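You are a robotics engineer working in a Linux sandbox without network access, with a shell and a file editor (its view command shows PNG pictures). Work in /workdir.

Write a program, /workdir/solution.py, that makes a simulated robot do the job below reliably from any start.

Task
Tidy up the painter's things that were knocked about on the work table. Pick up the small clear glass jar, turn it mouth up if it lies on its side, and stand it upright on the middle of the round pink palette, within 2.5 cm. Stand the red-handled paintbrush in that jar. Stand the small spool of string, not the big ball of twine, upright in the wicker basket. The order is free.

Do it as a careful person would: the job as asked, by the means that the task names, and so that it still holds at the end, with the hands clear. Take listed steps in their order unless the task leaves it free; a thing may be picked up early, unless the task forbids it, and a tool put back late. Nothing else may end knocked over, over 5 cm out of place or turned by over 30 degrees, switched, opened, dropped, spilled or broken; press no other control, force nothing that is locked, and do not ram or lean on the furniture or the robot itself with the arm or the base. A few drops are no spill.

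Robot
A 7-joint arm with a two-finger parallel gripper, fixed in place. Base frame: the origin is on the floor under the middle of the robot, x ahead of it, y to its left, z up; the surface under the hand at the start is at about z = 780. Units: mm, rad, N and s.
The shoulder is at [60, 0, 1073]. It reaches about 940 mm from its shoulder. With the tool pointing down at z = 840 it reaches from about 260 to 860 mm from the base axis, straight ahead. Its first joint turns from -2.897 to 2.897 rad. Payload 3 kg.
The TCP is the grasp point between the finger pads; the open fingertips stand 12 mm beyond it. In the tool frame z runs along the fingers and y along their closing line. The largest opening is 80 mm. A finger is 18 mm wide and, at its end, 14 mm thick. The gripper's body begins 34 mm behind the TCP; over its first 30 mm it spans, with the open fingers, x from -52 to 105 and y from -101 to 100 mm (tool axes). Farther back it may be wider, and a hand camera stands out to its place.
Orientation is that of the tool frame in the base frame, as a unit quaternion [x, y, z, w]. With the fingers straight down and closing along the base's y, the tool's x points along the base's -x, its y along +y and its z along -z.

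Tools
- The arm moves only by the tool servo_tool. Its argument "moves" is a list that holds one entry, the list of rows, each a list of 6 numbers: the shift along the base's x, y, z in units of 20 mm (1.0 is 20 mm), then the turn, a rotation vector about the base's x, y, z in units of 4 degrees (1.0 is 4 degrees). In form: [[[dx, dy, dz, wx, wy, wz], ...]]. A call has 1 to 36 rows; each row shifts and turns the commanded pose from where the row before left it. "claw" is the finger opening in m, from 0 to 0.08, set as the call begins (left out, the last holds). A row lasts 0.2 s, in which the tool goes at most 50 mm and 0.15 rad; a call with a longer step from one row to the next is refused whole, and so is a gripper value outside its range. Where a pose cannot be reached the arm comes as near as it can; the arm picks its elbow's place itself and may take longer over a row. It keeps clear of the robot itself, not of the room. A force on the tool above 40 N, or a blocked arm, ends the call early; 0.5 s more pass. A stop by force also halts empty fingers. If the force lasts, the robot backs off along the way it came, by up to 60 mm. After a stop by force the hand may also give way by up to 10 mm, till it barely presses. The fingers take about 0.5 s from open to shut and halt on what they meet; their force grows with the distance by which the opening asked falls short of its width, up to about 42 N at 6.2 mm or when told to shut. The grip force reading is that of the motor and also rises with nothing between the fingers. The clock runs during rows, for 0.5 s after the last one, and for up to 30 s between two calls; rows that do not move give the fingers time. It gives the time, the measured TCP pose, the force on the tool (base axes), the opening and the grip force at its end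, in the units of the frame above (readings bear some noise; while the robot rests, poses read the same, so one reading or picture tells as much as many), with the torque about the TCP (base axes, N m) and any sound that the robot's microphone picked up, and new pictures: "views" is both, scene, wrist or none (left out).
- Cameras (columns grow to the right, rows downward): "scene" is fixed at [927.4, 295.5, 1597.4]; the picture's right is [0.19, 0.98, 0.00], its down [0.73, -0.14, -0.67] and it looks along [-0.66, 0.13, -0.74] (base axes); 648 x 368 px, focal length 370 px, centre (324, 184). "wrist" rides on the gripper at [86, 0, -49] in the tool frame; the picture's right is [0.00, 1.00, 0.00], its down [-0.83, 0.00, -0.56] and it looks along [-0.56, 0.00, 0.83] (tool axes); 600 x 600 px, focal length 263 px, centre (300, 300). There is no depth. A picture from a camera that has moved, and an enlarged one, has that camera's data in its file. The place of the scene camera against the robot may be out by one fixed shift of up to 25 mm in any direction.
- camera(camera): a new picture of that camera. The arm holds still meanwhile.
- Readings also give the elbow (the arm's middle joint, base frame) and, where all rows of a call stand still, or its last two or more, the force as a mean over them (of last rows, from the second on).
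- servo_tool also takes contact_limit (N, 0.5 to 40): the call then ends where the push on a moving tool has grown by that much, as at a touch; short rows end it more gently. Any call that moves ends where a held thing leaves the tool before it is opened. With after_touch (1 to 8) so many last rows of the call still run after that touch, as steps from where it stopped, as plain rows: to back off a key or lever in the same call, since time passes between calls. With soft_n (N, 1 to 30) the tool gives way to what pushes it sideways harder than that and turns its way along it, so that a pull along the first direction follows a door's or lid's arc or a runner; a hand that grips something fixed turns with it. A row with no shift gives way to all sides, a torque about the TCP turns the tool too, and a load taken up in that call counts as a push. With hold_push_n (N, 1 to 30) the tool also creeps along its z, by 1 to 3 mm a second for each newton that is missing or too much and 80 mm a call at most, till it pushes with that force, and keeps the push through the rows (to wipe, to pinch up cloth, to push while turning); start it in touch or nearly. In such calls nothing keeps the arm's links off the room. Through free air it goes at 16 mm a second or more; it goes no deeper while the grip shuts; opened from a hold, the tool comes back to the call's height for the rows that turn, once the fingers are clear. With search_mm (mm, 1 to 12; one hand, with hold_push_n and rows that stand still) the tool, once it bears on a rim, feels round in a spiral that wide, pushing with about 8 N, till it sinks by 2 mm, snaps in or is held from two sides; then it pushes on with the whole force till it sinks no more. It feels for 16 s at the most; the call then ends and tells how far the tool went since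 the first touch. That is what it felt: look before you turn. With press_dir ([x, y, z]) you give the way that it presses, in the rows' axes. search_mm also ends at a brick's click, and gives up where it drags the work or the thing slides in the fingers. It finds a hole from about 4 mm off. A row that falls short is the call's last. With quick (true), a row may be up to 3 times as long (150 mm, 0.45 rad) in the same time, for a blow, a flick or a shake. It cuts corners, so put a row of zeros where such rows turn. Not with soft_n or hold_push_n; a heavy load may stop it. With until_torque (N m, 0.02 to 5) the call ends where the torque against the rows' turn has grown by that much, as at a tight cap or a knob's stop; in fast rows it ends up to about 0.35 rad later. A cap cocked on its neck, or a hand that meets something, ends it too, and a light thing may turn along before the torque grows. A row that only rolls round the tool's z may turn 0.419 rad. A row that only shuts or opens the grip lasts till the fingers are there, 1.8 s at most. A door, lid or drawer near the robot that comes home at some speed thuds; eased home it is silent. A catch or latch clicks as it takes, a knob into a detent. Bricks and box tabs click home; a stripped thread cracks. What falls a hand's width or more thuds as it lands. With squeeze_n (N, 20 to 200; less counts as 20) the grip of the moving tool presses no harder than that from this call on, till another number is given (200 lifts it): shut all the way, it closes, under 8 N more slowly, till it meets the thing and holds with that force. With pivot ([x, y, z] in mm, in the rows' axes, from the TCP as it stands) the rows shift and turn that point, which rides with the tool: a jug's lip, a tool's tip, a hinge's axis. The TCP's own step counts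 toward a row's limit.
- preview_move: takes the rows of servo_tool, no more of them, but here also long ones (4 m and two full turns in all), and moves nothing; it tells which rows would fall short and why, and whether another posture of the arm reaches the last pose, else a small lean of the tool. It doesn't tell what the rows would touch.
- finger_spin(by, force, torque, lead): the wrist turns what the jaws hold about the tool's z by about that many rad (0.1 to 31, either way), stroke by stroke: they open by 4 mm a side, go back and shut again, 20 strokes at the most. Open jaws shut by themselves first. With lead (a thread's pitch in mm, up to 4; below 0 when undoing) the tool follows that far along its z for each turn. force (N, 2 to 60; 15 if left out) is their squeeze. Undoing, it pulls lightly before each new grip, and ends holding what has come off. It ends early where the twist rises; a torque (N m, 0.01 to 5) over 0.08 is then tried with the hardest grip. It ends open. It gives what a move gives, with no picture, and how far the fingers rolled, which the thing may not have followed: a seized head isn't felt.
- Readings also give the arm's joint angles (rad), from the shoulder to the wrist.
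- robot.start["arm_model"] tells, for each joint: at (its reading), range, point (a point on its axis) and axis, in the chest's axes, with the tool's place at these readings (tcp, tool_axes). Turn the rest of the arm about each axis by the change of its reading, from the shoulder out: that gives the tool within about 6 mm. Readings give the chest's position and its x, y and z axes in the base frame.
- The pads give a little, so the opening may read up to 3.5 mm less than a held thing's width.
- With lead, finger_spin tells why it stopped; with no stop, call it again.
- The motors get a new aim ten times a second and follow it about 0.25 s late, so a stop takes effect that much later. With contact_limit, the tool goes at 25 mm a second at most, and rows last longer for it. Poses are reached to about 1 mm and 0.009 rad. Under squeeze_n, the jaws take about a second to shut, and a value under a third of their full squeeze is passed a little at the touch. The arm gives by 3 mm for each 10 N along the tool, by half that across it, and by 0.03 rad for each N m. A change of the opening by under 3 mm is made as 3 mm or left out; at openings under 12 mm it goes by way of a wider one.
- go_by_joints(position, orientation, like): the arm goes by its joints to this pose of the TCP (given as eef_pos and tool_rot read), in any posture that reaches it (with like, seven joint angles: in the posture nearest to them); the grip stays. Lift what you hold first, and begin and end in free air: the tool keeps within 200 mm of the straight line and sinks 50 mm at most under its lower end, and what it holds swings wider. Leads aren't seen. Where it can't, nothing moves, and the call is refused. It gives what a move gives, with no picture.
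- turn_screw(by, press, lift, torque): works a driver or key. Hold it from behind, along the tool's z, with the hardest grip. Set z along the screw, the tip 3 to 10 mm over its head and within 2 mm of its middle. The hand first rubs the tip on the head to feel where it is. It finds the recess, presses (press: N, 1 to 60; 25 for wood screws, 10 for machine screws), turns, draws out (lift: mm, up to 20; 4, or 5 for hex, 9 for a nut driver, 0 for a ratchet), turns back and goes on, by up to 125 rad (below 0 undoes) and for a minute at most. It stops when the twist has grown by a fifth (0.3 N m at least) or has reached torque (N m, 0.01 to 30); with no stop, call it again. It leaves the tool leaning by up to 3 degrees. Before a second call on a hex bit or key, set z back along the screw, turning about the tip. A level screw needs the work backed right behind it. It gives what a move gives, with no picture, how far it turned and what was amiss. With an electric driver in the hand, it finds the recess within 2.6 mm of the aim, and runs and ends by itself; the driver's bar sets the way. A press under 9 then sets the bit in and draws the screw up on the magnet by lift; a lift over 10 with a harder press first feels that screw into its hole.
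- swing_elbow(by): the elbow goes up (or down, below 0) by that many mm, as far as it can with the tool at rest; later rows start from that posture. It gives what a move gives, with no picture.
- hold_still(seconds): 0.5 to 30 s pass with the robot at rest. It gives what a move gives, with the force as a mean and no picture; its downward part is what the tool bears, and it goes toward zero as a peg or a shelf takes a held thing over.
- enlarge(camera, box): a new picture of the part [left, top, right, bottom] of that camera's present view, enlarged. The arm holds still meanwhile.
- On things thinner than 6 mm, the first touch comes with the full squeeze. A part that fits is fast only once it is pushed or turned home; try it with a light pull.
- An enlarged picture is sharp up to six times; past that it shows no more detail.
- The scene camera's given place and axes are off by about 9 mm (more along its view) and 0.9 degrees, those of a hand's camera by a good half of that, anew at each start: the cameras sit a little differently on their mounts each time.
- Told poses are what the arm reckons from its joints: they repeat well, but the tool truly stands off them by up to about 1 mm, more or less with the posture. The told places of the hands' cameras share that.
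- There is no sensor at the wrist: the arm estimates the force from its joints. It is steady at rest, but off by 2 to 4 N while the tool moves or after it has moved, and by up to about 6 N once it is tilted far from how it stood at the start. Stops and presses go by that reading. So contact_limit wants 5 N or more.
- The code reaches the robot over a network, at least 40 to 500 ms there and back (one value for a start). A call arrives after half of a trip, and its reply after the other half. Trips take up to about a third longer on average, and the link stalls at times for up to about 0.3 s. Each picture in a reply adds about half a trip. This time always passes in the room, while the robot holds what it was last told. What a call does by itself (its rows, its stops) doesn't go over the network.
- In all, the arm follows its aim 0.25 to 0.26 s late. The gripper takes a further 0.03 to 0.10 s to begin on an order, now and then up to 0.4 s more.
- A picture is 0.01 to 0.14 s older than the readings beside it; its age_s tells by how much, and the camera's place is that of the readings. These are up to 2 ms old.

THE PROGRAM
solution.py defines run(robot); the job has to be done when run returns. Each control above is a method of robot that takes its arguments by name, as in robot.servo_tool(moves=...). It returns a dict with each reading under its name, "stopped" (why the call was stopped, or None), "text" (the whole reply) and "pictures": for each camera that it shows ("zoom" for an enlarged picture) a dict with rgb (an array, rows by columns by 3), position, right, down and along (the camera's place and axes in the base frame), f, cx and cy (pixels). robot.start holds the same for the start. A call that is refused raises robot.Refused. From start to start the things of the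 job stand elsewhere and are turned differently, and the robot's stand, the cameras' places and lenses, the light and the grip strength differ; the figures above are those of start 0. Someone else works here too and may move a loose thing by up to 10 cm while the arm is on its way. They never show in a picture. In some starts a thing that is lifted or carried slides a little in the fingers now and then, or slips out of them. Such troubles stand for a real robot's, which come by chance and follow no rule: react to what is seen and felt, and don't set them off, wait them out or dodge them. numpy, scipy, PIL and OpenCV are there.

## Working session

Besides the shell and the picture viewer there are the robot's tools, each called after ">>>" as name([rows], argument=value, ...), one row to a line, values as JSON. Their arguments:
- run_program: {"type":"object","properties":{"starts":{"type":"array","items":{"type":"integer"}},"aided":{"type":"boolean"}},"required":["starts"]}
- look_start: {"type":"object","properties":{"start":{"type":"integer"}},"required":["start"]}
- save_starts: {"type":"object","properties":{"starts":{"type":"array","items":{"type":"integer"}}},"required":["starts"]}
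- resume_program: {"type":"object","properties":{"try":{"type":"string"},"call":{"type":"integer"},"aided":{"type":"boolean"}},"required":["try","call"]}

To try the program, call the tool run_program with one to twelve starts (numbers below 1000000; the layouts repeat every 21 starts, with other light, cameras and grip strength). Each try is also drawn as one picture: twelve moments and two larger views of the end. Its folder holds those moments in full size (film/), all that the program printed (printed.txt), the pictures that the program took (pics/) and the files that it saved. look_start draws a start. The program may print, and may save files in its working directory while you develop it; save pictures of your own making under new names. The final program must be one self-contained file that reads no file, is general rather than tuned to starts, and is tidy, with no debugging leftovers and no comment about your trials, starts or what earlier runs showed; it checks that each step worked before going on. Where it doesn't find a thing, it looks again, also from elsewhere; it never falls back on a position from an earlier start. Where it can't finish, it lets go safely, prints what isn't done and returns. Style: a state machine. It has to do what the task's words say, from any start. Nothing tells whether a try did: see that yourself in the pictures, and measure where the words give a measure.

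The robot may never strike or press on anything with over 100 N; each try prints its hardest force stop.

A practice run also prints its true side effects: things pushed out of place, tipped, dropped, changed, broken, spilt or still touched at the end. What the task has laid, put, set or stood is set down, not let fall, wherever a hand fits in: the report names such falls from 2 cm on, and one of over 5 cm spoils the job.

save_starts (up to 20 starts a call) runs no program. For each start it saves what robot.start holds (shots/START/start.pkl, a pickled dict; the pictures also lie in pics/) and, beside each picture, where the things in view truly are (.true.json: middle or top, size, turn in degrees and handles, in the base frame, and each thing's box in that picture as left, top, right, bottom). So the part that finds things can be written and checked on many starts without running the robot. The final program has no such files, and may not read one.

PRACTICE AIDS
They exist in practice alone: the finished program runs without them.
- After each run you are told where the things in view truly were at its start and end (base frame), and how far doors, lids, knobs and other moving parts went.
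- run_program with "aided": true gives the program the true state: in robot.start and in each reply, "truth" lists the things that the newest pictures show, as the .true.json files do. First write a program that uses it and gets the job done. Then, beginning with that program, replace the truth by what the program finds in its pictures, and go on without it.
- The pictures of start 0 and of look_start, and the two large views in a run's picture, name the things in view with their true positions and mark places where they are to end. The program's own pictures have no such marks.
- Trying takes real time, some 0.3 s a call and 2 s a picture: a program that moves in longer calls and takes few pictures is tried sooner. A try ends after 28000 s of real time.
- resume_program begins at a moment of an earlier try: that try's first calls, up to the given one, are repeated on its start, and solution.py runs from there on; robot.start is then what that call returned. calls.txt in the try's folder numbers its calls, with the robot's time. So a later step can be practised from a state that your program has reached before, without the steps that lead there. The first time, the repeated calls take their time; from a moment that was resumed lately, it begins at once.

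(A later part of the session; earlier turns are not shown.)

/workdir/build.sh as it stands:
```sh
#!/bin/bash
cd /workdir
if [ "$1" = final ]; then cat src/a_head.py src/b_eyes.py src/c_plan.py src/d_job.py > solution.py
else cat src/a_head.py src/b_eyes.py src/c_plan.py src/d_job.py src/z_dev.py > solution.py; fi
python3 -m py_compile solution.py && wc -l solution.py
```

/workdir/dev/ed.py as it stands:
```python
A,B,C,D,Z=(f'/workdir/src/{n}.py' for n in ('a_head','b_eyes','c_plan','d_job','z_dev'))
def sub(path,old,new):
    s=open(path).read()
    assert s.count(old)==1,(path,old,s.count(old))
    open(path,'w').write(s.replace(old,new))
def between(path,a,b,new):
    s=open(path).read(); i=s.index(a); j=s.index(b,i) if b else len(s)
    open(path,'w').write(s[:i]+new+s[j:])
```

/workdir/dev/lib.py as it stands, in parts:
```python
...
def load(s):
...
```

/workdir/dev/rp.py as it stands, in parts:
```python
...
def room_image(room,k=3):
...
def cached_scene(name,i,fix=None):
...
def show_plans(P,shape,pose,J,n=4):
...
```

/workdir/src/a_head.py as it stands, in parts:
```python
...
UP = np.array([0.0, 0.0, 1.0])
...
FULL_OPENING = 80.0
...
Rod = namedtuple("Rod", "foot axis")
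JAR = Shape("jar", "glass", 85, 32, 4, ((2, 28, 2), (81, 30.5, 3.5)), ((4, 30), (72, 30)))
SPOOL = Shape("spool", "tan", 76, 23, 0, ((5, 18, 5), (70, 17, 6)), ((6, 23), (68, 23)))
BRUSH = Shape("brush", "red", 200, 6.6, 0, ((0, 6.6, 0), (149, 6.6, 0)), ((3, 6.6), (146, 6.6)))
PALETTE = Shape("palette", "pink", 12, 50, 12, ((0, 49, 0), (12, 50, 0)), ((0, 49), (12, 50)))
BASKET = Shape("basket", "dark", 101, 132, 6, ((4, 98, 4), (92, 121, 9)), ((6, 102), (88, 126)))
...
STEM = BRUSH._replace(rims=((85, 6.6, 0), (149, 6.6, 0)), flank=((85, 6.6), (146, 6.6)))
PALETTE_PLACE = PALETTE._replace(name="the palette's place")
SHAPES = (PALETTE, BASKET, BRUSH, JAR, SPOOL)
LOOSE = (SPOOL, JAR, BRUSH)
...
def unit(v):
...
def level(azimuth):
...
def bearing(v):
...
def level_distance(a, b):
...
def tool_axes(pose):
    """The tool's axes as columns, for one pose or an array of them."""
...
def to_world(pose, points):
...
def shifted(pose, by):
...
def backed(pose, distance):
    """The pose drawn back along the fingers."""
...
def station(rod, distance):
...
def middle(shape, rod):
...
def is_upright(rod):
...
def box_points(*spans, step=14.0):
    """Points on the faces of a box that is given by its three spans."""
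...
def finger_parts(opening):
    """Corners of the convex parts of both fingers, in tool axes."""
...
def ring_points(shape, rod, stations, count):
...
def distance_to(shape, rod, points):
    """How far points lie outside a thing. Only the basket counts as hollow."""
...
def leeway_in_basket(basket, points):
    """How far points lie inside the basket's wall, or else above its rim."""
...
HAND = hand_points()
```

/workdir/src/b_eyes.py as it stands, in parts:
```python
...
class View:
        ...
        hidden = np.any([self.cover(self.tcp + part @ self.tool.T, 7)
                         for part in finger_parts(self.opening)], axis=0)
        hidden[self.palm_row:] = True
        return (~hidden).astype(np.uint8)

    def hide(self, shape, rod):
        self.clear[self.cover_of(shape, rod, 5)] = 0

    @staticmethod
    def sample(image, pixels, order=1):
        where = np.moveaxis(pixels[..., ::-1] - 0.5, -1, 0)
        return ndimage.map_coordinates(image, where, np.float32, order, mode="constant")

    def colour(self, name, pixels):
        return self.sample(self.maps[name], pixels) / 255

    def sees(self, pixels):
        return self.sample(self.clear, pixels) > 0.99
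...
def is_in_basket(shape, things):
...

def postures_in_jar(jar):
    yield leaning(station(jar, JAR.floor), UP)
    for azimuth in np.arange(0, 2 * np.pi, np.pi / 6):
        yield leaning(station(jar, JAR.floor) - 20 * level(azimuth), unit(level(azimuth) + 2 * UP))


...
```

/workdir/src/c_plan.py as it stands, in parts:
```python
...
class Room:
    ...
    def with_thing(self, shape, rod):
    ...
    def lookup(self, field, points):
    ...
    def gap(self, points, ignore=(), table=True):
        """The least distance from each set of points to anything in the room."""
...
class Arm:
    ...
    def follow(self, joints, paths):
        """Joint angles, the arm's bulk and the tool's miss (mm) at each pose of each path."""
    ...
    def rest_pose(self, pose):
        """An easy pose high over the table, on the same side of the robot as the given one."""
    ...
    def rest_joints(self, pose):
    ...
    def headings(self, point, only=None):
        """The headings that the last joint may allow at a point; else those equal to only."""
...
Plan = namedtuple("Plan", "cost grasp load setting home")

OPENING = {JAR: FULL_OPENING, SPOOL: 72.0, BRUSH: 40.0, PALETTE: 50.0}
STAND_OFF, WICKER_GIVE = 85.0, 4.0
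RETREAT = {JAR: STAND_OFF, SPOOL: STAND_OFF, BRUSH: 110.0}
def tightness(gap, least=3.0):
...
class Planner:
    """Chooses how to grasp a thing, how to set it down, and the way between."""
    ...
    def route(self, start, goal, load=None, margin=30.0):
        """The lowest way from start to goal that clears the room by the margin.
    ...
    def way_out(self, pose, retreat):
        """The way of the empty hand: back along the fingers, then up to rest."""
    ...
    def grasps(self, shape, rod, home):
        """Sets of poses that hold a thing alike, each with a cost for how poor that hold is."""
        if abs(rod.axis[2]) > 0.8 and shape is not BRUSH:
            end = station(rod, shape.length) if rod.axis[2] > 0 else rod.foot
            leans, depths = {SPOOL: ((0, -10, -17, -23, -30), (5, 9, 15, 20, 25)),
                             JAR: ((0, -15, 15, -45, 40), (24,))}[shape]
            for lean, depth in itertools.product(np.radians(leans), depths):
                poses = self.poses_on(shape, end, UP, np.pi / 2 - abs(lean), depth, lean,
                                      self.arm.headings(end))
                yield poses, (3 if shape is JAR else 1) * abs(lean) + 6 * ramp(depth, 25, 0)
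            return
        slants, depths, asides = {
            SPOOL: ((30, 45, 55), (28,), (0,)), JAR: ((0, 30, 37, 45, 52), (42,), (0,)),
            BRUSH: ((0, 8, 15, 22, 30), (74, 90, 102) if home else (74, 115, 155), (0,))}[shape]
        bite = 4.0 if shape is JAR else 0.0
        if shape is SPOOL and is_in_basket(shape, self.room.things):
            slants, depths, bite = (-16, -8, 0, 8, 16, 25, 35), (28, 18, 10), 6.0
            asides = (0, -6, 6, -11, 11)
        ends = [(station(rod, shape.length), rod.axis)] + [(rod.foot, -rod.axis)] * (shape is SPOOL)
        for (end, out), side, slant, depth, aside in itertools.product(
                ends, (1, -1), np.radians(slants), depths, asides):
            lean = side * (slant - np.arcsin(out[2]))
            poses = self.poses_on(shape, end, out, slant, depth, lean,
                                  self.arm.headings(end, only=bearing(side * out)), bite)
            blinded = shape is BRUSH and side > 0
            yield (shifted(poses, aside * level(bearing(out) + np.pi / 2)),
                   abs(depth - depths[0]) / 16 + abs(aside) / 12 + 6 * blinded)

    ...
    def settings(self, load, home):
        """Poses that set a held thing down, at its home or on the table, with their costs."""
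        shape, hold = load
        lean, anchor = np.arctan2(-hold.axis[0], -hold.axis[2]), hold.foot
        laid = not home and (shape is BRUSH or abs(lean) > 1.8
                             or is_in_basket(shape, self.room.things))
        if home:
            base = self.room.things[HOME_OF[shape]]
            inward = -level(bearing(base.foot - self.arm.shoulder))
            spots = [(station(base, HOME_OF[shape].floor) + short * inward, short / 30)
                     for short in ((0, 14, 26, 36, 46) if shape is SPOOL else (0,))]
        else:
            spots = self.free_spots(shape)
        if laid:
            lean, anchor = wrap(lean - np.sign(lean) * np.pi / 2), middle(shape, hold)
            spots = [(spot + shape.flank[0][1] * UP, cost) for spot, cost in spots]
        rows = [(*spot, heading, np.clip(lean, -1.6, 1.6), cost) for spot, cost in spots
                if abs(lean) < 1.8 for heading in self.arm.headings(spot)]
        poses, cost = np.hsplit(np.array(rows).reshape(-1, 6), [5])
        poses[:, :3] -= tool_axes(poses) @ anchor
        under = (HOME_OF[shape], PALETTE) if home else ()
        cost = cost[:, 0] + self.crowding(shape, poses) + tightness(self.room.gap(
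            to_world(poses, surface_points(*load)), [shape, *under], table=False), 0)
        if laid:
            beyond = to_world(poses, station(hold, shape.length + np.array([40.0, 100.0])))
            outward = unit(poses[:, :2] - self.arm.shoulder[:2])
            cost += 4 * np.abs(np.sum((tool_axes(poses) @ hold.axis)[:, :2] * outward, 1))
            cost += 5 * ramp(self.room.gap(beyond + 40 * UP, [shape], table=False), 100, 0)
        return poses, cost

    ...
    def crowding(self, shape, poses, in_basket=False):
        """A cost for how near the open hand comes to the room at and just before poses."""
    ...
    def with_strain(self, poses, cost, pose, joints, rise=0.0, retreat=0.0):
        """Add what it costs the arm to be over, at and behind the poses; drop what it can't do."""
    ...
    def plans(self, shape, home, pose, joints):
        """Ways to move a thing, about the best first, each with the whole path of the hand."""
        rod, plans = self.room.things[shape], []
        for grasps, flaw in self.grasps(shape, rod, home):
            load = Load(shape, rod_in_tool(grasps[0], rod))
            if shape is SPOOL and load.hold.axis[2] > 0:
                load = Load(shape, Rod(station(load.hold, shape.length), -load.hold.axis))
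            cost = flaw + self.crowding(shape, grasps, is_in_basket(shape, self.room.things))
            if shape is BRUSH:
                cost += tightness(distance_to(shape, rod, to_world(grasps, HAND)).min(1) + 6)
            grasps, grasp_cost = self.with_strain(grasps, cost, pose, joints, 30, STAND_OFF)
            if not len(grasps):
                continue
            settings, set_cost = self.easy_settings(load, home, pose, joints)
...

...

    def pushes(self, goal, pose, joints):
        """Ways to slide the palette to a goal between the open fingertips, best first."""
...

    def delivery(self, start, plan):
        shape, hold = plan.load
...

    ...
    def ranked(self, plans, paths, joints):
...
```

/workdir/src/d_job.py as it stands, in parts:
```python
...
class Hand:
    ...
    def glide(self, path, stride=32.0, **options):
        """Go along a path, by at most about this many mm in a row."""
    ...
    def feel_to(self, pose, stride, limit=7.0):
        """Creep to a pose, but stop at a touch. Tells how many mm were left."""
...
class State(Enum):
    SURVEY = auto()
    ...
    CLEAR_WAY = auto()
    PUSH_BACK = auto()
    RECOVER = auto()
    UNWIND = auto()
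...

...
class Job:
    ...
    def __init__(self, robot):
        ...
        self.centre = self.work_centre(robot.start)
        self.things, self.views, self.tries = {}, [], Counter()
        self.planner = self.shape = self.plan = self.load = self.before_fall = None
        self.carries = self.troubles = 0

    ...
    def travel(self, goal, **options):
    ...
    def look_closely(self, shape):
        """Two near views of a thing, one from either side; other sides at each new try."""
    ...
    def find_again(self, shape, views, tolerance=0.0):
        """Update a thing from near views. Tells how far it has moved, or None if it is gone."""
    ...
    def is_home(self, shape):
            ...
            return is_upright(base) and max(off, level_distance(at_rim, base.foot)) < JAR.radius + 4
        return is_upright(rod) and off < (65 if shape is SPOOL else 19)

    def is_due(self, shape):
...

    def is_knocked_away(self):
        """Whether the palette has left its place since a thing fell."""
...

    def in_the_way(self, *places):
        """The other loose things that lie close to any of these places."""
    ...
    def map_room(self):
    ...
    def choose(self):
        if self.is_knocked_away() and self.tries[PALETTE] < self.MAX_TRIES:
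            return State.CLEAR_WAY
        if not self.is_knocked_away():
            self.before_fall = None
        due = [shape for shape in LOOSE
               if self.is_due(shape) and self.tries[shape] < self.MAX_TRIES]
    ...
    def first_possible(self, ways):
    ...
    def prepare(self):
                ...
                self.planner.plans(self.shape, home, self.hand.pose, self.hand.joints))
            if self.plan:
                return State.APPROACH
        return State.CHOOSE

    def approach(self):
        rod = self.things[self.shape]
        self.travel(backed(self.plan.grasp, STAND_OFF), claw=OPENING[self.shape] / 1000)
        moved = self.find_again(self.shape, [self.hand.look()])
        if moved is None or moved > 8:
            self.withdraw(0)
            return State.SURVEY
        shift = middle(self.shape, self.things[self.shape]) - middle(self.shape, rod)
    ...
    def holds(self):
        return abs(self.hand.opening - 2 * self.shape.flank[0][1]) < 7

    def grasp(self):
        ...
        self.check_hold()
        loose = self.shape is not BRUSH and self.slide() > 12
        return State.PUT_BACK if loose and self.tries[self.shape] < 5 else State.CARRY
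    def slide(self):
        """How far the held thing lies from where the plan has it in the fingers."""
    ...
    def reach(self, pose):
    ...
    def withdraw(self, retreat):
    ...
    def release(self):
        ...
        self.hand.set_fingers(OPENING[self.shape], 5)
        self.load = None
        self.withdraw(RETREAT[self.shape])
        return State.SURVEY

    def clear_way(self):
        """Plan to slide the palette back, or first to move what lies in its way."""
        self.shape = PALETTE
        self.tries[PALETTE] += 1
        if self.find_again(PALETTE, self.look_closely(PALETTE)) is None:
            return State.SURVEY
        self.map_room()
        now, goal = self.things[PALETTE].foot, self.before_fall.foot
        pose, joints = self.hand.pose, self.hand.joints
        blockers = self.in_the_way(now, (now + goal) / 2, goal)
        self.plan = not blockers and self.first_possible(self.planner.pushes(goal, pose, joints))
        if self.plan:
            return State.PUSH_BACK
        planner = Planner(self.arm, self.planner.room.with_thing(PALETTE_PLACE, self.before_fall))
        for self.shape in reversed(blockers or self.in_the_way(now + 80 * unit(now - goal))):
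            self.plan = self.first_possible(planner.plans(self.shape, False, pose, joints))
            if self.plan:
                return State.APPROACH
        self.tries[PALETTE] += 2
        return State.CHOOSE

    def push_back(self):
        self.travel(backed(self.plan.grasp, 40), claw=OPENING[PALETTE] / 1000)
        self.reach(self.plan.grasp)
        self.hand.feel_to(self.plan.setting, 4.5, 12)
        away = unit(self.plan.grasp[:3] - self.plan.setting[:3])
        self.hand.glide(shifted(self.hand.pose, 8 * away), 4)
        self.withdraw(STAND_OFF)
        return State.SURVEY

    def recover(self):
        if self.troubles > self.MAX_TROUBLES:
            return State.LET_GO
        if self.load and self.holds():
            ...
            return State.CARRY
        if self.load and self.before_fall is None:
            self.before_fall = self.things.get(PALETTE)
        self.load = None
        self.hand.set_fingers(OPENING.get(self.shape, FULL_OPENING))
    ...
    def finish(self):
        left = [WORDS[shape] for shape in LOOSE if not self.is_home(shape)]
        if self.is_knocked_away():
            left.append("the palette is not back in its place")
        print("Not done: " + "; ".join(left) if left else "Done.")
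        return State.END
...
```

```bash
cd /workdir && cat > /tmp/t1.py <<'EOF'
exec(open('/workdir/dev/rp.py').read())
P,pose,J=cached_scene('020_start68',4)
print(P.room.things)
shape=JAR; rod=P.room.things[shape]
for grasps,flaw in P.grasps(shape,rod,True):
    near=np.stack([backed(grasps,d) for d in (0,25,55)],1)
    hand,fingers=(to_world(near,np.vstack(part)) for part in (HAND,finger_parts(OPENING[shape])))
    gs={s.name:np.round([distance_to(s,r,hand).min(),distance_to(s,r,fingers).min()]) for s,r in P.room.things.items() if s in (BASKET,BRUSH)}
    cl=[P.room.lookup(P.room.clutter,x).min().round() for x in (hand,fingers)]
    c=P.crowding(shape,grasps)
    g,gc=P.with_strain(grasps,c,pose,J,30,STAND_OFF)
    print(np.degrees(grasps[:,3:]).round().tolist(),c.round(1),gs,cl,gc.round(1))
im=room_image(P.room,4); cv2.imwrite('/tmp/room.png',im[...,::-1])
EOF
python3 /tmp/t1.py
```

```text
{Shape(name='palette', colour='pink', length=12, radius=50, floor=12, rims=((0, 49, 0), (12, 50, 0)), flank=((0, 49), (12, 50))): Rod(foot=array([ 523.53, -224.42,  780.  ]), axis=array([0., 0., 1.])), Shape(name='basket', colour='dark', length=101, radius=132, floor=6, rims=((4, 98, 4), (92, 121, 9)), flank=((6, 102), (88, 126))): Rod(foot=array([ 665.46, -563.81,  780.  ]), axis=array([0., 0., 1.])), Shape(name='spool', colour='tan', length=76, radius=23, floor=0, rims=((5, 18, 5), (70, 17, 6)), flank=((6, 23), (68, 23))): Rod(foot=array([ 669.56, -529.82,  816.6 ]), axis=array([ 0.97, -0.21, -0.1 ])), Shape(name='jar', colour='glass', length=85, radius=32, floor=4, rims=((2, 28, 2), (81, 30.5, 3.5)), flank=((4, 30), (72, 30))): Rod(foot=array([ 424.07, -460.16,  809.99]), axis=array([0.83, 0.55, 0.02])), Shape(name='brush', colour='red', length=200, radius=6.6, floor=0, rims=((0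, 6.6, 0), (149, 6.6, 0)), flank=((3, 6.6), (146, 6.6))): Rod(foot=array([ 376.7 , -229.24,  786.6 ]), axis=array([ 0.7 , -0.72,  0.  ]))}
[[33.0, -1.0]] [0.7] {'basket': array([15., 47.]), 'brush': array([61., 61.])} [np.float64(71.0), np.float64(103.0)] [3.]
[[33.0, 29.0]] [inf] {'basket': array([-4., 24.]), 'brush': array([36., 39.])} [np.float64(126.0), np.float64(132.0)] []
[[33.0, 36.0]] [inf] {'basket': array([-7., 22.]), 'brush': array([30., 38.])} [np.float64(118.0), np.float64(131.0)] []
[[33.0, 44.0]] [inf] {'basket': array([-9., 21.]), 'brush': array([24., 36.])} [np.float64(105.0), np.float64(129.0)] []
[[33.0, 51.0]] [inf] {'basket': array([-8., 23.]), 'brush': array([21., 33.])} [np.float64(99.0), np.float64(127.0)] []
[[213.0, 1.0]] [0.7] {'basket': array([15., 47.]), 'brush': array([67., 61.])} [np.float64(27.0), np.float64(103.0)] [3.]
[[213.0, -29.0]] [inf] {'basket': array([-4., 24.]), 'brush': array([31., 39.])} [np.float64(86.0), np.float64(132.0)] []
[[213.0, -36.0]] [inf] {'basket': array([-7., 22.]), 'brush': array([24., 38.])} [np.float64(94.0), np.float64(131.0)] []
[[213.0, -44.0]] [inf] {'basket': array([-9., 21.]), 'brush': array([15., 36.])} [np.float64(106.0), np.float64(129.0)] []
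[[213.0, -51.0]] [inf] {'basket': array([-8., 23.]), 'brush': array([ 8., 33.])} [np.float64(102.0), np.float64(127.0)] []
```

```bash
cd /workdir && grep -h "search spool" runs/0*/dev.txt | grep "tilt9\|tilt8" | awk '{print $6,$7,$8,$9,$10,$11,$12,$13}' | sort | uniq | head -40; grep -n "spool" runs/014_start7/dev.txt | grep "tilt9\|plan" | cut -c1-190; grep "basket" runs/014_start7/dev.txt | head -3 | cut -c1-150; ls /tmp/c_*
```

```text
[ 694. -520. 811.] [0.45 0.89 0.04] err
[ 695. -519. 810.] [0.48 0.88 0.02] err
[ 695. -519. 810.] [0.48 0.88 0.03] err
[ 695. -520. 810.] [0.45 0.89 0.04] err
[169. 506. 803.] [ 0.98 -0.22 0. ]
[169. 506. 803.] [-0.97 0.23 0.01] err [1.14
[169. 506. 803.] [-0.98 0.22 0. ] err
[170. 505. 804.] [ 0.98 -0.22 0.02] err
[173. 505. 803.] [-0.98 0.21 0. ] err
[173. 506. 803.] [ 0.98 -0.21 -0. ]
[176. 506. 803.] [ 0.97 -0.24 0. ]
[176. 506. 803.] [-0.97 0.24 -0. ] err
[615. 511. 810.] [-0.63 -0.78 0.03] err [1.1
[615. 511. 811.] [-0.62 -0.78 0.04] err [1.46
[616. 511. 809.] [0.63 0.78 0.01] err [2.35
[616. 511. 810.] [-0.62 -0.78 0.03] err [1.65
[616. 511. 810.] [-0.63 -0.78 0.04] err [1.64
[616. 511. 810.] [-0.63 -0.78 0.04] err [1.93
[616. 511. 810.] [0.63 0.78 0.02] err [1.61
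[616. 511. 811.] [-0.63 -0.78 0.04] err [1.84
[616. 511. 811.] [-0.63 -0.78 0.05] err [1.91
[616. 512. 812.] [-0.63 -0.77 0.08] err [2.5
[617. 512. 812.] [-0.63 -0.77 0.07] err [2.62
[617. 512. 812.] [-0.63 -0.78 0.07] err [3.
[617. 513. 812.] [-0.63 -0.77 0.08] err [3.34
[617. 515. 812.] [-0.64 -0.76 0.08] err [3.02
[619. 515. 812.] [-0.63 -0.77 0.09] err [4.81
[619. 515. 813.] [-0.64 -0.76 0.1 ] err
[620. 516. 812.] [-0.63 -0.77 0.09] err [5.92
[620. 517. 812.] [-0.63 -0.78 0.08] err [6.3
[623. 520. 812.] [0.61 0.79 0.09] err [
[626. 524. 811.] [ 0.62 0.78 -0.06] err
[628. 526. 811.] [ 0.64 0.77 -0.05] err
14:   plan cost 6.5 spool home=True g=[364. 339. 841.][333. -17.] s=[897.  10. 847.][345. -17.] hold=[-17.8   0.   58.3]
41:   plan cost 6.4 spool home=True g=[430. 339. 841.][327. -17.] s=[892.   4. 847.][329. -17.] hold=[-17.8   0.   58.3]
54:   plan cost 0.6 spool home=True g=[429. 339. 841.][327. -17.] s=[892.   5. 865.][329. -16.] hold=[-22.5   0.8  76. ]
   search basket 0.93 seen 4.4 [894.  10. 830.] [0. 0. 1.] err [-1.08 5.43] tiltNone
   refit basket 0.94 seen 1.9 [897.  10. 830.] [0. 0. 1.] err [2.48 4.74] tiltNone
   search basket 0.45 seen 1.8 [881.  -0. 830.] [0. 0. 1.] err [-14.31 -5.12] tiltNone
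/tmp/c_006_start11_0.pkl
/tmp/c_006_start11_2.pkl
/tmp/c_006_start11_4.pkl
/tmp/c_006_start15_0.pkl
/tmp/c_006_start15_2.pkl
/tmp/c_006_start15_3.pkl
/tmp/c_007_start1_0.pkl
/tmp/c_007_start1_1.pkl
/tmp/c_007_start1_2.pkl
/tmp/c_007_start2_0.pkl
/tmp/c_007_start2_2.pkl
/tmp/c_007_start2_3.pkl
/tmp/c_007_start3_0.pkl
/tmp/c_007_start3_1.pkl
/tmp/c_007_start3_2.pkl
/tmp/c_007_start4_0.pkl
/tmp/c_007_start4_1.pkl
/tmp/c_007_start4_2.pkl
/tmp/c_007_start5_0.pkl
/tmp/c_007_start5_1.pkl
/tmp/c_007_start5_2.pkl
/tmp/c_008_start0_0.pkl
/tmp/c_008_start0_1.pkl
/tmp/c_008_start0_3.pkl
/tmp/c_008_start10_0.pkl
/tmp/c_008_start10_1.pkl
/tmp/c_008_start10_2.pkl
/tmp/c_008_start12_0.pkl
/tmp/c_008_start12_1.pkl
/tmp/c_008_start12_2.pkl
/tmp/c_008_start8_0.pkl
/tmp/c_008_start8_1.pkl
/tmp/c_008_start8_2.pkl
/tmp/c_009_start13_0.pkl
/tmp/c_009_start14_0.pkl
/tmp/c_009_start16_0.pkl
/tmp/c_009_start16_2.pkl
/tmp/c_009_start17_0.pkl
/tmp/c_009_start6_0.pkl
/tmp/c_009_start6_1.pkl
/tmp/c_009_start6_2.pkl
/tmp/c_009_start7_0.pkl
/tmp/c_010_start13_0.pkl
/tmp/c_012_start16_0.pkl
/tmp/c_012_start16_1.pkl
/tmp/c_012_start16_2.pkl
/tmp/c_012_start18_0.pkl
/tmp/c_012_start18_1.pkl
/tmp/c_012_start18_2.pkl
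/tmp/c_012_start19_0.pkl
/tmp/c_012_start20_0.pkl
/tmp/c_012_start20_1.pkl
/tmp/c_012_start20_2.pkl
/tmp/c_014_start13_0.pkl
/tmp/c_014_start13_1.pkl
/tmp/c_014_start13_2.pkl
/tmp/c_014_start14_0.pkl
/tmp/c_014_start14_1.pkl
/tmp/c_014_start14_2.pkl
/tmp/c_014_start17_0.pkl
/tmp/c_014_start17_2.pkl
/tmp/c_014_start17_3.pkl
/tmp/c_014_start19_0.pkl
/tmp/c_014_start19_3.pkl
/tmp/c_014_start19_4.pkl
/tmp/c_014_start7_0.pkl
/tmp/c_014_start7_2.pkl
/tmp/c_014_start7_3.pkl
/tmp/c_020_start68_4.pkl
```

```bash
cd /workdir && cat > dev/inb.py <<'EOF'
exec(open('/workdir/dev/rp.py').read())
rng=np.random.default_rng(1)
def sample(basket,wall):
    while True:
        a=rng.uniform(0,2*np.pi); d=level(rng.uniform(0,2*np.pi))
        ends=np.array([e*33*level(a)+s*21*level(a+np.pi/2) for e in(1,-1) for s in(1,-1)])
        rs=np.arange(0,70,1.); ok=[r for r in rs if np.linalg.norm(r*d+ends,axis=1).max()<95]
        r=ok[-1] if wall else ok[-1]*np.sqrt(rng.uniform())
        c=basket.foot+r*d+29*UP
        return Rod(c-38*level(a),level(a)),r,np.degrees(np.arccos(abs(d@level(a))))
names=sys.argv[1].split(',');N=int(sys.argv[2])
tot=Counter()
for name in names:
    P,pose,J=cached_scene(name,0); b=P.room.things[BASKET]; out=level(bearing(b.foot-P.arm.shoulder))
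    pose=P.arm.rest_pose(np.append(b.foot,(0,0))); J=np.array(P.arm.rest_joints(pose),float)
    J=P.arm.follow(J,np.array([[pose]*6]))[0][0,-1]
    print(name,'basket at',level_distance(b.foot,P.arm.shoulder).round())
    for i in range(N):
        wall=i%2; rod,r,ang=sample(b,wall); Q=Planner(P.arm,P.room.with_thing(SPOOL,rod)); t=time.time()
        geo=sum(np.isfinite(Q.crowding(SPOOL,g,True)).any() for g,_ in Q.grasps(SPOOL,rod,False) if len(g))
        p=next(iter(Q.plans(SPOOL,False,pose,J)),None) if geo else None
        tot[wall,'n']+=1; tot[wall,'geo']+=geo>0; tot[wall,'ok']+=p is not None
        if len(sys.argv)>3: print(f'  r={r:.0f} tang={ang:.0f} far={(middle(SPOOL,rod)-b.foot)@out:.0f} vsrobot={np.degrees(np.arccos(abs(out@rod.axis))):.0f} geo={geo}',p and (p[0].cost.round(1),np.degrees(p[0].grasp[3:]).round()),f'{time.time()-t:.0f}s')
print(sorted(tot.items()))
EOF
time python3 dev/inb.py 007_start1,007_start4,007_start5,008_start0 8 v
```

```text
007_start1 basket at 866.0
  r=21 tang=22 far=9 vsrobot=42 geo=47 None 2s
  r=56 tang=49 far=23 vsrobot=65 geo=0 None 0s
  r=35 tang=34 far=-11 vsrobot=74 geo=4 None 1s
  r=58 tang=8 far=46 vsrobot=29 geo=18 None 1s
  r=36 tang=78 far=-30 vsrobot=45 geo=0 None 0s
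  r=58 tang=5 far=27 vsrobot=57 geo=21 None 1s
  r=37 tang=65 far=37 vsrobot=63 geo=0 None 0s
  r=56 tang=21 far=38 vsrobot=27 geo=0 None 0s
007_start4 basket at 807.0
  r=40 tang=11 far=-5 vsrobot=86 geo=36 (np.float64(11.1), array([270.,  16.])) 5s
  r=58 tang=7 far=55 vsrobot=11 geo=21 (np.float64(10.0), array([173.,  16.])) 5s
  r=31 tang=66 far=-30 vsrobot=77 geo=0 None 0s
  r=60 tang=69 far=58 vsrobot=54 geo=0 None 0s
  r=43 tang=36 far=34 vsrobot=2 geo=0 None 0s
  r=58 tang=59 far=-47 vsrobot=84 geo=0 None 0s
  r=41 tang=44 far=40 vsrobot=34 geo=0 None 0s
  r=55 tang=37 far=52 vsrobot=19 geo=0 None 0s
007_start5 basket at 827.0
  r=48 tang=76 far=47 vsrobot=86 geo=0 None 0s
  r=55 tang=29 far=53 vsrobot=43 geo=0 None 0s
  r=51 tang=1 far=-35 vsrobot=46 geo=25 None 1s
  r=58 tang=62 far=54 vsrobot=84 geo=0 None 0s
  r=24 tang=37 far=20 vsrobot=71 geo=25 None 1s
  r=56 tang=40 far=-21 vsrobot=28 geo=0 None 0s
  r=59 tang=81 far=59 vsrobot=72 geo=0 None 0s
  r=55 tang=34 far=-46 vsrobot=2 geo=0 None 0s
008_start0 basket at 831.0
  r=52 tang=84 far=35 vsrobot=48 geo=0 None 0s
  r=56 tang=42 far=-19 vsrobot=29 geo=0 None 0s
  r=45 tang=24 far=40 vsrobot=51 geo=6 None 1s
  r=58 tang=57 far=26 vsrobot=60 geo=0 None 0s
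  r=55 tang=61 far=-30 vsrobot=4 geo=0 None 0s
  r=58 tang=60 far=-55 vsrobot=78 geo=0 None 0s
  r=55 tang=54 far=-53 vsrobot=41 geo=0 None 0s
  r=56 tang=21 far=-1 vsrobot=67 geo=0 None 0s
[((0, 'geo'), np.int64(6)), ((0, 'n'), 16), ((0, 'ok'), 1), ((1, 'geo'), np.int64(3)), ((1, 'n'), 16), ((1, 'ok'), 1)]
real	0m25.423s
user	0m25.290s
sys	0m0.112s
```

```bash
cd /workdir && cat > dev/inb2.py <<'EOF'
# 6-DOF feasibility study of in-basket grasps
exec(open('/workdir/dev/rp.py').read())
rng=np.random.default_rng(2)
def sample(basket,spread):
    while True:
        b=rng.uniform(0,2*np.pi); a=b+rng.normal()*spread; d=level(b)
        ends=np.array([e*33*level(a)+s*21*level(a+np.pi/2) for e in(1,-1) for s in(1,-1)])
        ok=[r for r in np.arange(0,70,1.) if np.linalg.norm(r*d+ends,axis=1).max()<95]
        r=min(ok[-1],rng.uniform(25,75)); c=basket.foot+r*d+29*UP
        return Rod(c-38*level(a),level(a)),r,np.degrees(np.arccos(abs(d@level(a))))
FING=np.vstack(finger_parts(80)); FD=np.vstack([box_points((-9,9),(s*40,s*54),(-9,12),step=5) for s in(1,-1)])
def reach_margin(tcp,z,sh):
    fl=tcp-207*z; to=fl-sh; perp=to-np.sum(to*z,-1,keepdims=True)*z
    return 712-np.linalg.norm(to-88*unit(perp),axis=-1)
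def options(rod,basket,sh,skews,rolls,leans,bites=(6,)):
    G=np.array(list(itertools.product(np.radians(skews),np.radians(rolls),np.radians(leans),(10,18,28,38,48,58,66),(-12,-8,-4,0,4,8,12),bites,(0,np.pi))))
    sk,ro,le,st,asd,bi,fl=G.T
    poses=np.c_[station(rod,st),bearing(rod.axis)+sk+fl,le]
    R=tool_axes(poses)@Rotation.from_rotvec(np.outer(ro,(1,0,0))).as_matrix()
    tcp=poses[:,:3]+asd[:,None]*R[:,:,1]-bi[:,None]*R[:,:,2]
    W=lambda pts,back=0:(tcp-back*R[:,:,2])[:,None]+pts@np.swapaxes(R,1,2)
    lee=np.min([leeway_in_basket(basket,W(np.vstack([HAND[HAND[:,2]>-100],FING]),b)).min(1) for b in(0,25,55)],0)+4
    own=distance_to(SPOOL,rod,W(FD)).min(1); floor=W(FING)[...,2].min(1)-787
    return G,lee,own,floor,reach_margin(tcp,R[:,:,2],sh)
sh=np.array([60,0,1073.])
for spread in (0.3,0.8):
  for label,args in dict(base=((0,),(0,),range(-45,46,9)),skew=((-36,-24,-12,0,12,24,36),(0,),range(-45,46,9)),roll=((0,),(-24,-16,-8,0,8,16,24),range(-45,46,9)),
        skewbite=((-36,-24,-12,0,12,24,36),(0,),range(-45,46,9),(6,12,18))).items():
    res=[]
    for D in (810,835,860):
        rng=np.random.default_rng(D); b=Rod(np.array([60.+D,0,780]),UP); n=g=0
        for i in range(30):
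            rod,r,ang=sample(b,spread); G,lee,own,fl,re=options(rod,b,sh,*args)
            geo=(lee>1)&(own>2)&(fl>0); g+=geo.any(); n+=(geo&(re>0)).any()
        res.append((D,int(g),int(n)))
    print(spread,label,res,flush=True)
EOF
time python3 dev/inb2.py; python3 - <<'EOF'
import glob,json,numpy as np
for s in range(21):
    for f in glob.glob(f'/workdir/shots/{s}/pics/*scene*.true.json'):
        d=json.load(open(f)); d=d if isinstance(d,list) else d.get('things',d)
        for t in d:
            if t['name']=='wicker basket' and 'top' in t: print(s,round(np.hypot(t['top'][0]-60,t['top'][1])),end='; ')
EOF
```

```text
0.3 base [(810, 27, 18), (835, 26, 7), (860, 25, 4)]
0.3 skew [(810, 29, 22), (835, 30, 15), (860, 29, 7)]
0.3 roll [(810, 29, 26), (835, 29, 15), (860, 28, 6)]
0.3 skewbite [(810, 29, 29), (835, 30, 22), (860, 30, 14)]
0.8 base [(810, 14, 9), (835, 19, 5), (860, 15, 2)]
0.8 skew [(810, 22, 13), (835, 25, 8), (860, 22, 4)]
0.8 roll [(810, 22, 18), (835, 22, 9), (860, 20, 2)]
0.8 skewbite [(810, 24, 19), (835, 25, 12), (860, 24, 9)]
0 834; 1 870; 2 850; 3 851; 4 811; 5 830; 6 905; 7 835; 8 849; 10 844; 11 851; 12 875; 13 807; 14 832; 15 897; 16 905; 17 817; 18 820; 19 856; 20 860; 
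real	4m49.538s
user	3m40.285s
sys	1m9.100s
```

```bash
cd /workdir && python3 - <<'PY'
exec(open('dev/ed.py').read())
sub(C,"laid = not home and (shape is BRUSH or abs(lean) > 1.8\n","laid = not home and (shape is BRUSH or abs(lean) > 1.3\n")
sub(C,"SPOOL: ((30, 45, 55), (28,), (0,)), JAR: ((0, 30, 37, 45, 52), (42,), (0,)),","SPOOL: ((0, 30, 45, 55), (28,), (0,)), JAR: ((0, 22, 30, 37, 45, 52), (42,), (0,)),")
PY
cat > /tmp/t1.py <<'EOF'
exec(open('/workdir/dev/rp.py').read())
P,pose,J=cached_scene('020_start68',4)
show_plans(P,JAR,pose,J)
for n in ('007_start1','007_start2','007_start3','007_start4','008_start0','006_start15','012_start19'):
    try: P,pose,J=cached_scene(n,0)
    except Exception as e: print(n,e); continue
    print(n); show_plans(P,JAR,pose,J,2)
EOF
python3 /tmp/t1.py
```

```text
home True 0.1s
6.4 [ 460. -437.  815.] [213.   1.] [580. -36. 814.] [265.   0.] 1140.0 1611.0
6.4 [ 460. -437.  815.] [33. -1.] [580. -36. 814.] [87.  0.] 1140.0 1652.0
7.5 [ 460. -437.  815.] [213.   1.] [579. -36. 814.] [280.   0.] 1140.0 1689.0
7.3 [ 460. -437.  815.] [213.   1.] [580. -36. 814.] [251.   0.] 1140.0 1533.0
home False 2.6s
007_start1
2.9 [413. 365. 815.] [314. -36.] [261. 444. 864.] [321.  53.] 1140.0 1559.0
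3.1 [413. 365. 815.] [314. -36.] [262. 446. 864.] [350.  53.] 1140.0 1726.0
home True 2.0s
4.9 [414. 364. 814.] [314. -44.] [555.  62. 850.] [322.  45.] 1140.0 2197.0
4.9 [414. 364. 814.] [314. -44.] [554.  62. 850.] [307.  45.] 1140.0 1874.0
home False 3.9s
007_start2
6.9 [450. 398. 814.] [314. -44.] [381. 318. 862.] [300.  45.] 1140.0 1529.0
7.5 [450. 398. 814.] [314. -44.] [381. 323. 862.] [419.  45.] 1140.0 2324.0
home True 1.9s
7.9 [469. 378. 815.] [134.  -1.] [590.  98. 814.] [280.   0.] 1140.0 2196.0
8.5 [469. 378. 815.] [134.  -1.] [630.  98. 814.] [279.   0.] 1140.0 2201.0
home False 2.5s
007_start3
3.6 [549. -34. 814.] [268. -44.] [491. 257. 862.] [271.  45.] 1140.0 2118.0
4.1 [549. -34. 814.] [268. -44.] [492. 257. 862.] [301.  45.] 1140.0 2531.0
home True 3.5s
6.0 [549. -34. 814.] [268. -44.] [591.  98. 850.] [355.  45.] 1140.0 2791.0
5.8 [549. -34. 814.] [268. -44.] [590.  96. 850.] [310.  45.] 1140.0 2428.0
home False 1.9s
007_start4
3.8 [481.  17. 815.] [270. -36.] [518. 235. 864.] [282.  53.] 1140.0 1870.0
3.8 [481.  17. 815.] [270. -36.] [518. 235. 864.] [297.  53.] 1140.0 2100.0
home True 1.8s
6.1 [481.  15. 814.] [270. -44.] [ 401. -335.  850.] [270.  45.] 1140.0 2159.0
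6.3 [481.  15. 814.] [270. -44.] [ 402. -335.  850.] [285.  45.] 1140.0 2229.0
home False 3.5s
008_start0
3.4 [379. 400. 815.] [314. -36.] [311. 500. 864.] [378.  53.] 1140.0 1992.0
3.3 [379. 400. 815.] [314. -36.] [309. 496. 864.] [274.  53.] 1140.0 1462.0
home True 2.0s
8.5 [398. 380. 815.] [134.  -1.] [318. 340. 814.] [143.   0.] 1140.0 1463.0
9.9 [381. 398. 814.] [314. -51.] [320. 342. 849.] [427.  38.] 1140.0 2384.0
home False 2.2s
006_start15
3.7 [483. 240. 828.] [271. -38.] [468. 273. 861.] [393.  38.] 1140.0 2259.0
3.9 [483. 240. 828.] [271. -38.] [468. 271. 861.] [333.  38.] 1140.0 1725.0
home True 2.1s
5.4 [483. 240. 828.] [271. -38.] [ 483. -227.  849.] [256.  38.] 1140.0 1922.0
5.5 [483. 241. 829.] [271. -31.] [ 483. -228.  850.] [256.  45.] 1140.0 1939.0
home False 4.0s
012_start19
3.4 [357. 425. 826.] [312. -40.] [321. 444. 861.] [300.  38.] 1140.0 1437.0
3.6 [357. 425. 826.] [312. -40.] [321. 445. 861.] [314.  38.] 1140.0 1482.0
home True 2.1s
6.3 [356. 426. 827.] [312. -33.] [577. 126. 850.] [358.  45.] 1140.0 2220.0
6.2 [357. 425. 826.] [312. -40.] [576. 127. 849.] [373.  38.] 1140.0 2245.0
home False 4.0s
```

```bash
cd /workdir && cp -r src /tmp/src_ctx5_a && python3 - <<'PY'
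exec(open('dev/ed.py').read())
sub(A,'''PALETTE_PLACE = PALETTE._replace(name="the palette's place")\n''','')
sub(C,'''OPENING = {JAR: FULL_OPENING, SPOOL: 72.0, BRUSH: 40.0, PALETTE: 50.0}''',
'''OPENING = {JAR: FULL_OPENING, SPOOL: FULL_OPENING, BRUSH: 40.0, PALETTE: 50.0, BASKET: 50.0}''')
between(C,'''        slants, depths, asides = {''','''    @staticmethod
    def poses_on''','''        slants, depths = {
            SPOOL: ((0, 30, 45, 55), (28,)), JAR: ((0, 22, 30, 37, 45, 52), (42,)),
            BRUSH: ((0, 8, 15, 22, 30), (74, 90, 102) if home else (74, 115, 155))}[shape]
        bite = 4.0 if shape is JAR else 0.0
        ends = [(station(rod, shape.length), rod.axis)] + [(rod.foot, -rod.axis)] * (shape is SPOOL)
        for (end, out), side, slant, depth in itertools.product(ends, (1, -1), np.radians(slants),
                                                                depths):
            lean = side * (slant - np.arcsin(out[2]))
            poses = self.poses_on(shape, end, out, slant, depth, lean,
                                  self.arm.headings(end, only=bearing(side * out)), bite)
            blinded = shape is BRUSH and side > 0
            yield poses, abs(depth - depths[0]) / 16 + 6 * blinded

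    def grasps_in_basket(self, rod, pose, joints):
        """The best poses that take a spool lying in the basket, if need be askew or by its top."""
        rows = []
        for along, side, skew in itertools.product(range(10, 70, 14), (1, -1),
                                                   np.linspace(-0.6, 0.6, 7)):
            point = station(rod, along)
            slack = FULL_OPENING / 2 - 3 - (SPOOL.radius + 9 * abs(np.sin(skew))) / np.cos(skew)
            for heading in self.arm.headings(point, only=bearing(side * rod.axis) + skew):
                across = level(heading + np.pi / 2)
                aside = np.clip((self.room.things[BASKET].foot - point) @ across, -slack, slack)
                rows += [(*(point + aside * across), heading, lean, bite,
                          bite / 3 + 5 * abs(skew) + abs(along - SPOOL.length / 2) / 16)
                         for lean in np.linspace(-0.75, 0.75, 11) for bite in (6, 12, 17)]
        poses, bites, flaws = np.hsplit(np.array(rows), [5, 6])
        poses = backed(poses, bites)
        tight = tightness(self.room.gap(to_world(poses, HAND), [SPOOL, BASKET]))
        poses, cost = self.with_strain(poses, flaws[:, 0] + tight + self.crowding(SPOOL, poses, True), pose,
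                                       joints, 30, STAND_OFF)
        return [(poses[k, None], cost[k]) for k in np.argsort(cost)[:8]]

''')
sub(C,'''        tight = tightness(self.room.gap(to_world(poses, HAND), [SPOOL, BASKET]))
        poses, cost = self.with_strain(poses, flaws[:, 0] + tight + self.crowding(SPOOL, poses, True), pose,
                                       joints, 30, STAND_OFF)
''','''        poses, cost = self.with_strain(poses, flaws[:, 0] + self.crowding(SPOOL, poses, True),
                                       pose, joints, 30, STAND_OFF)
''')
sub(C,'''        for grasps, flaw in self.grasps(shape, rod, home):
''','''        for grasps, flaw in (self.grasps_in_basket(rod, pose, joints)
                             if spool_lies_in_basket(self.room.things) and shape is SPOOL
                             else self.grasps(shape, rod, home)):
''')
between(C,'''    def pushes(''','''    def delivery(''','''    def pushes(self, shape, goal, pose, joints):
        """Ways to slide the palette or the basket to a goal with the open fingertips."""
        now = self.room.things[shape].foot
        way = unit(goal - now)
        ahead = -9 - np.sqrt(shape.radius ** 2 - (OPENING[shape] / 2) ** 2)
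        if shape is BASKET and way @ (self.arm.shoulder - now) > 0:
            ahead = INSIDE_OF_RIM
        height = max(14.5, shape.length - 15)
        plans, paths = [], []
        for heading in np.concatenate([self.arm.headings(now, bearing(s * way)) for s in (1, -1)]):
            stroke = np.array([(*(point + ahead * way + height * UP), heading, 0)
                               for point in (now - 14 * way, now, (now + goal) / 2, goal)])
            cost = self.crowding(shape, stroke).max()
            plans.append(Plan(cost, stroke[0], None, stroke[-1], True))
            paths.append(np.vstack([self.route(pose, backed(stroke[0], STAND_OFF)), stroke,
                                    self.way_out(stroke[-1], STAND_OFF)]))
        return self.ranked(plans, paths, joints)

    def pulls(self, pose, joints):
        """Ways to draw the basket nearer, as far as there is room for it."""
        now = self.room.things[BASKET].foot
        for distance in (130, 100, 70, 45):
            goal = now - distance * level(bearing(now - self.arm.shoulder))
            wall = ring_points(BASKET, Rod(goal, UP), [30, 60, 90], 60)
            if self.room.gap(wall, [BASKET, SPOOL], table=False) > 12:
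                yield from self.pushes(BASKET, goal, pose, joints)

''')
sub(C,"STAND_OFF, WICKER_GIVE = 85.0, 4.0","STAND_OFF, WICKER_GIVE, INSIDE_OF_RIM = 85.0, 4.0, 96.0")
sub(B,'''def postures_in_jar(''','''def spool_lies_in_basket(things):
    return SPOOL in things and is_in_basket(SPOOL, things) and abs(things[SPOOL].axis[2]) < 0.8


def postures_in_jar(''')
# job
sub(D,"    PUSH_BACK = auto()\n","    PUSH = auto()\n")
sub(D,'''        self.things, self.views, self.tries = {}, [], Counter()
        self.planner = self.shape = self.plan = self.load = self.before_fall = None
''','''        self.things, self.proper_places, self.views, self.tries = {}, {}, [], Counter()
        self.planner = self.shape = self.plan = self.load = None
        self.jar_fell = False
''')
between(D,'''    def is_knocked_away(''','''    def in_the_way(''','''    def out_of_place(self):
        """The palette if a falling thing has knocked it away, the basket if it was drawn near."""
        return [shape for shape, place in self.proper_places.items() if shape in self.things
                and level_distance(self.things[shape].foot, place.foot) > 30]

''')
sub(D,'''        if self.is_knocked_away() and self.tries[PALETTE] < self.MAX_TRIES:
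            return State.CLEAR_WAY
        if not self.is_knocked_away():
            self.before_fall = None
''','''        self.proper_places = {shape: self.proper_places[shape] for shape in self.out_of_place()}
        fishing = spool_lies_in_basket(self.things) and self.tries[SPOOL] < self.MAX_TRIES
        for self.shape in self.proper_places:
            if self.tries[self.shape] < self.MAX_TRIES and not (fishing and self.shape is BASKET):
                return State.CLEAR_WAY
''')
sub(D,'''            if self.plan:
                return State.APPROACH
        return State.CHOOSE

    def approach''','''            if self.plan:
                return State.APPROACH
        if (self.shape is SPOOL and spool_lies_in_basket(self.things)
                and BASKET not in self.proper_places):
            self.plan = self.first_possible(self.planner.pulls(self.hand.pose, self.hand.joints))
            if self.plan:
                self.shape, self.proper_places[BASKET] = BASKET, self.things[BASKET]
                return State.PUSH
        return State.CHOOSE

    def approach''')
sub(D,'''        return abs(self.hand.opening - 2 * self.shape.flank[0][1]) < 7
''','''        play = 18 if self.shape is SPOOL else 7
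        return abs(self.hand.opening - 2 * self.shape.flank[0][1]) < play
''')
sub(D,"loose = self.shape is not BRUSH and self.slide() > 12","loose = self.plan.home and self.shape is not BRUSH and self.slide() > 12")
between(D,'''    def clear_way(''','''    def recover(''','''    def clear_way(self):
        """Plan to slide a thing back to its place, or first to move what lies in its way."""
        shape, place = self.shape, self.proper_places[self.shape]
        self.tries[shape] += 1
        if self.find_again(shape, self.look_closely(shape)) is None:
            return State.SURVEY
        self.map_room()
        now, goal = self.things[shape].foot, place.foot
        pose, joints = self.hand.pose, self.hand.joints
        blockers = shape is PALETTE and self.in_the_way(now, (now + goal) / 2, goal)
        self.plan = not blockers and self.first_possible(
            self.planner.pushes(shape, goal, pose, joints))
        if self.plan:
            return State.PUSH
        planner = Planner(self.arm, self.planner.room.with_thing(shape._replace(name=""), place))
        behind = now + (shape.radius + 30) * unit(now - goal)
        for self.shape in reversed(blockers or self.in_the_way(behind)):
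            self.plan = self.first_possible(planner.plans(self.shape, False, pose, joints))
            if self.plan:
                return State.APPROACH
        self.tries[shape] += 2
        return State.CHOOSE

    def push(self):
        self.travel(backed(self.plan.grasp, 40), claw=OPENING[self.shape] / 1000)
        self.reach(self.plan.grasp)
        self.hand.feel_to(self.plan.setting, 4.5, 12)
        away = unit(self.plan.grasp[:3] - self.plan.setting[:3])
        self.hand.glide(shifted(self.hand.pose, 8 * away), 4)
        self.withdraw(STAND_OFF)
        return State.SURVEY

''')
sub(D,'''        if self.load and self.before_fall is None:
            self.before_fall = self.things.get(PALETTE)
''','''        if self.load and PALETTE in self.things:
            self.proper_places.setdefault(PALETTE, self.things[PALETTE])
            self.jar_fell |= self.shape is JAR
''')
sub(D,'''        self.load = None
        self.withdraw(RETREAT''','''        self.load = None
        self.jar_fell &= self.shape is not JAR
        self.withdraw(RETREAT''')
sub(D,'''        return is_upright(rod) and off < (65 if shape is SPOOL else 19)
''','''        return is_upright(rod) and (off < 65 if shape is SPOOL else off < 19 and not self.jar_fell)
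''')
sub(D,'''        if self.is_knocked_away():
            left.append("the palette is not back in its place")
''','''        left += [f"the {shape.name} is not back in its place" for shape in self.out_of_place()]
''')
PY
./build.sh; awk 'length>100' src/[abcd]*.py; grep -n "self.shape" src/d_job.py | head -5
sed -i 's/geo=sum(.*/geo=1/' dev/inb.py; time python3 dev/inb.py 007_start1,007_start4,007_start5,008_start0 8 v
```

```text
1812 solution.py
147:        self.planner = self.shape = self.plan = self.load = None
213:        rod, retry = self.things[shape], self.tries[self.shape] - 1
291:        return [shape for shape in LOOSE if shape in self.things and shape is not self.shape
313:        for self.shape in self.proper_places:
314:            if self.tries[self.shape] < self.MAX_TRIES and not (fishing and self.shape is BASKET):
007_start1 basket at 866.0
  r=21 tang=22 far=9 vsrobot=42 geo=1 (np.float64(25.6), array([387., -26.])) 4s
  r=56 tang=49 far=23 vsrobot=65 geo=1 None 0s
  r=35 tang=34 far=-11 vsrobot=74 geo=1 None 0s
  r=58 tang=8 far=46 vsrobot=29 geo=1 (np.float64(27.5), array([389., -34.])) 4s
  r=36 tang=78 far=-30 vsrobot=45 geo=1 None 1s
  r=58 tang=5 far=27 vsrobot=57 geo=1 None 0s
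  r=37 tang=65 far=37 vsrobot=63 geo=1 None 0s
  r=56 tang=21 far=38 vsrobot=27 geo=1 (np.float64(38.6), array([433., -34.])) 2s
007_start4 basket at 807.0
  r=40 tang=11 far=-5 vsrobot=86 geo=1 (np.float64(16.9), array([ 79., -26.])) 4s
  r=58 tang=7 far=55 vsrobot=11 geo=1 (np.float64(15.5), array([173.,  17.])) 4s
  r=31 tang=66 far=-30 vsrobot=77 geo=1 None 1s
  r=60 tang=69 far=58 vsrobot=54 geo=1 None 0s
  r=43 tang=36 far=34 vsrobot=2 geo=1 (np.float64(18.6), array([209.,  26.])) 4s
  r=58 tang=59 far=-47 vsrobot=84 geo=1 None 1s
  r=41 tang=44 far=40 vsrobot=34 geo=1 (np.float64(20.9), array([185.,  26.])) 4s
  r=55 tang=37 far=52 vsrobot=19 geo=1 (np.float64(22.2), array([200.,  26.])) 4s
007_start5 basket at 827.0
  r=48 tang=76 far=47 vsrobot=86 geo=1 None 0s
  r=55 tang=29 far=53 vsrobot=43 geo=1 (np.float64(29.0), array([117.,  26.])) 4s
  r=51 tang=1 far=-35 vsrobot=46 geo=1 (np.float64(30.8), array([341.,  -9.])) 4s
  r=58 tang=62 far=54 vsrobot=84 geo=1 None 0s
  r=24 tang=37 far=20 vsrobot=71 geo=1 (np.float64(20.1), array([269., -26.])) 4s
  r=56 tang=40 far=-21 vsrobot=28 geo=1 None 0s
  r=59 tang=81 far=59 vsrobot=72 geo=1 None 0s
  r=55 tang=34 far=-46 vsrobot=2 geo=1 None 0s
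008_start0 basket at 831.0
  r=52 tang=84 far=35 vsrobot=48 geo=1 None 0s
  r=56 tang=42 far=-19 vsrobot=29 geo=1 None 0s
  r=45 tang=24 far=40 vsrobot=51 geo=1 (np.float64(23.2), array([427., -26.])) 4s
  r=58 tang=57 far=26 vsrobot=60 geo=1 None 1s
  r=55 tang=61 far=-30 vsrobot=4 geo=1 None 0s
  r=58 tang=60 far=-55 vsrobot=78 geo=1 None 0s
  r=55 tang=54 far=-53 vsrobot=41 geo=1 None 0s
  r=56 tang=21 far=-1 vsrobot=67 geo=1 None 0s
[((0, 'geo'), 16), ((0, 'n'), 16), ((0, 'ok'), 7), ((1, 'geo'), 16), ((1, 'n'), 16), ((1, 'ok'), 5)]
real	0m55.229s
user	0m52.772s
sys	0m2.547s
```

>>> resume_program(try="020_start68", call=109, aided=true)

```text
start 68: the program ran to its end; ended at 1297 s after 460 calls; force stops 0; side effects: twine spool tipped; picture: runs/021_start68/film.png
truly, at the start (base frame, mm): brush jar middle [378.0, -398.0, 811.0], turned 130.0 degrees; round palette middle [523.0, -223.0, 786.0], turned -2.0 degrees; string spool middle [595.0, 133.0, 818.0], turned 155.0 degrees; wicker basket top [668.0, -565.0, 786.0], turned -121.0 degrees; wash brush middle [445.0, -300.0, 786.0], turned -46.0 degrees; wash brush jar top [350.0, -425.0, 810.0], turned 130.0 degrees
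truly, at the end (base frame, mm): brush jar middle [527.0, -223.0, 834.0], turned 178.0 degrees; round palette middle [523.0, -224.0, 786.0], turned -2.0 degrees; string spool middle [624.0, 5.0, 802.0], turned 2.0 degrees; wicker basket top [666.0, -562.0, 786.0], turned -120.0 degrees; wash brush middle [527.0, -222.0, 896.0], turned 26.0 degrees; wash brush jar top [527.0, -223.0, 796.0], turned 178.0 degrees; twine ball middle [285.0, -478.0, 829.0], turned 45.0 degrees
truly, parts that move: stickered laptop lid turns from 0 (shut) to 135 (open) degrees: 107 at the start, 107 to 107 on the way, 107 at the end
carry was interrupted: stopped in row 5: the held thing left the tool; the commanded pose is now the measured one
grasp was interrupted: the thing is not before the fingers
carry was interrupted: no way to set it down
carry was interrupted: stopped in row 5: the held thing left the tool; the commanded pose is now the measured one
Not done: the spool does not stand in the basket
```

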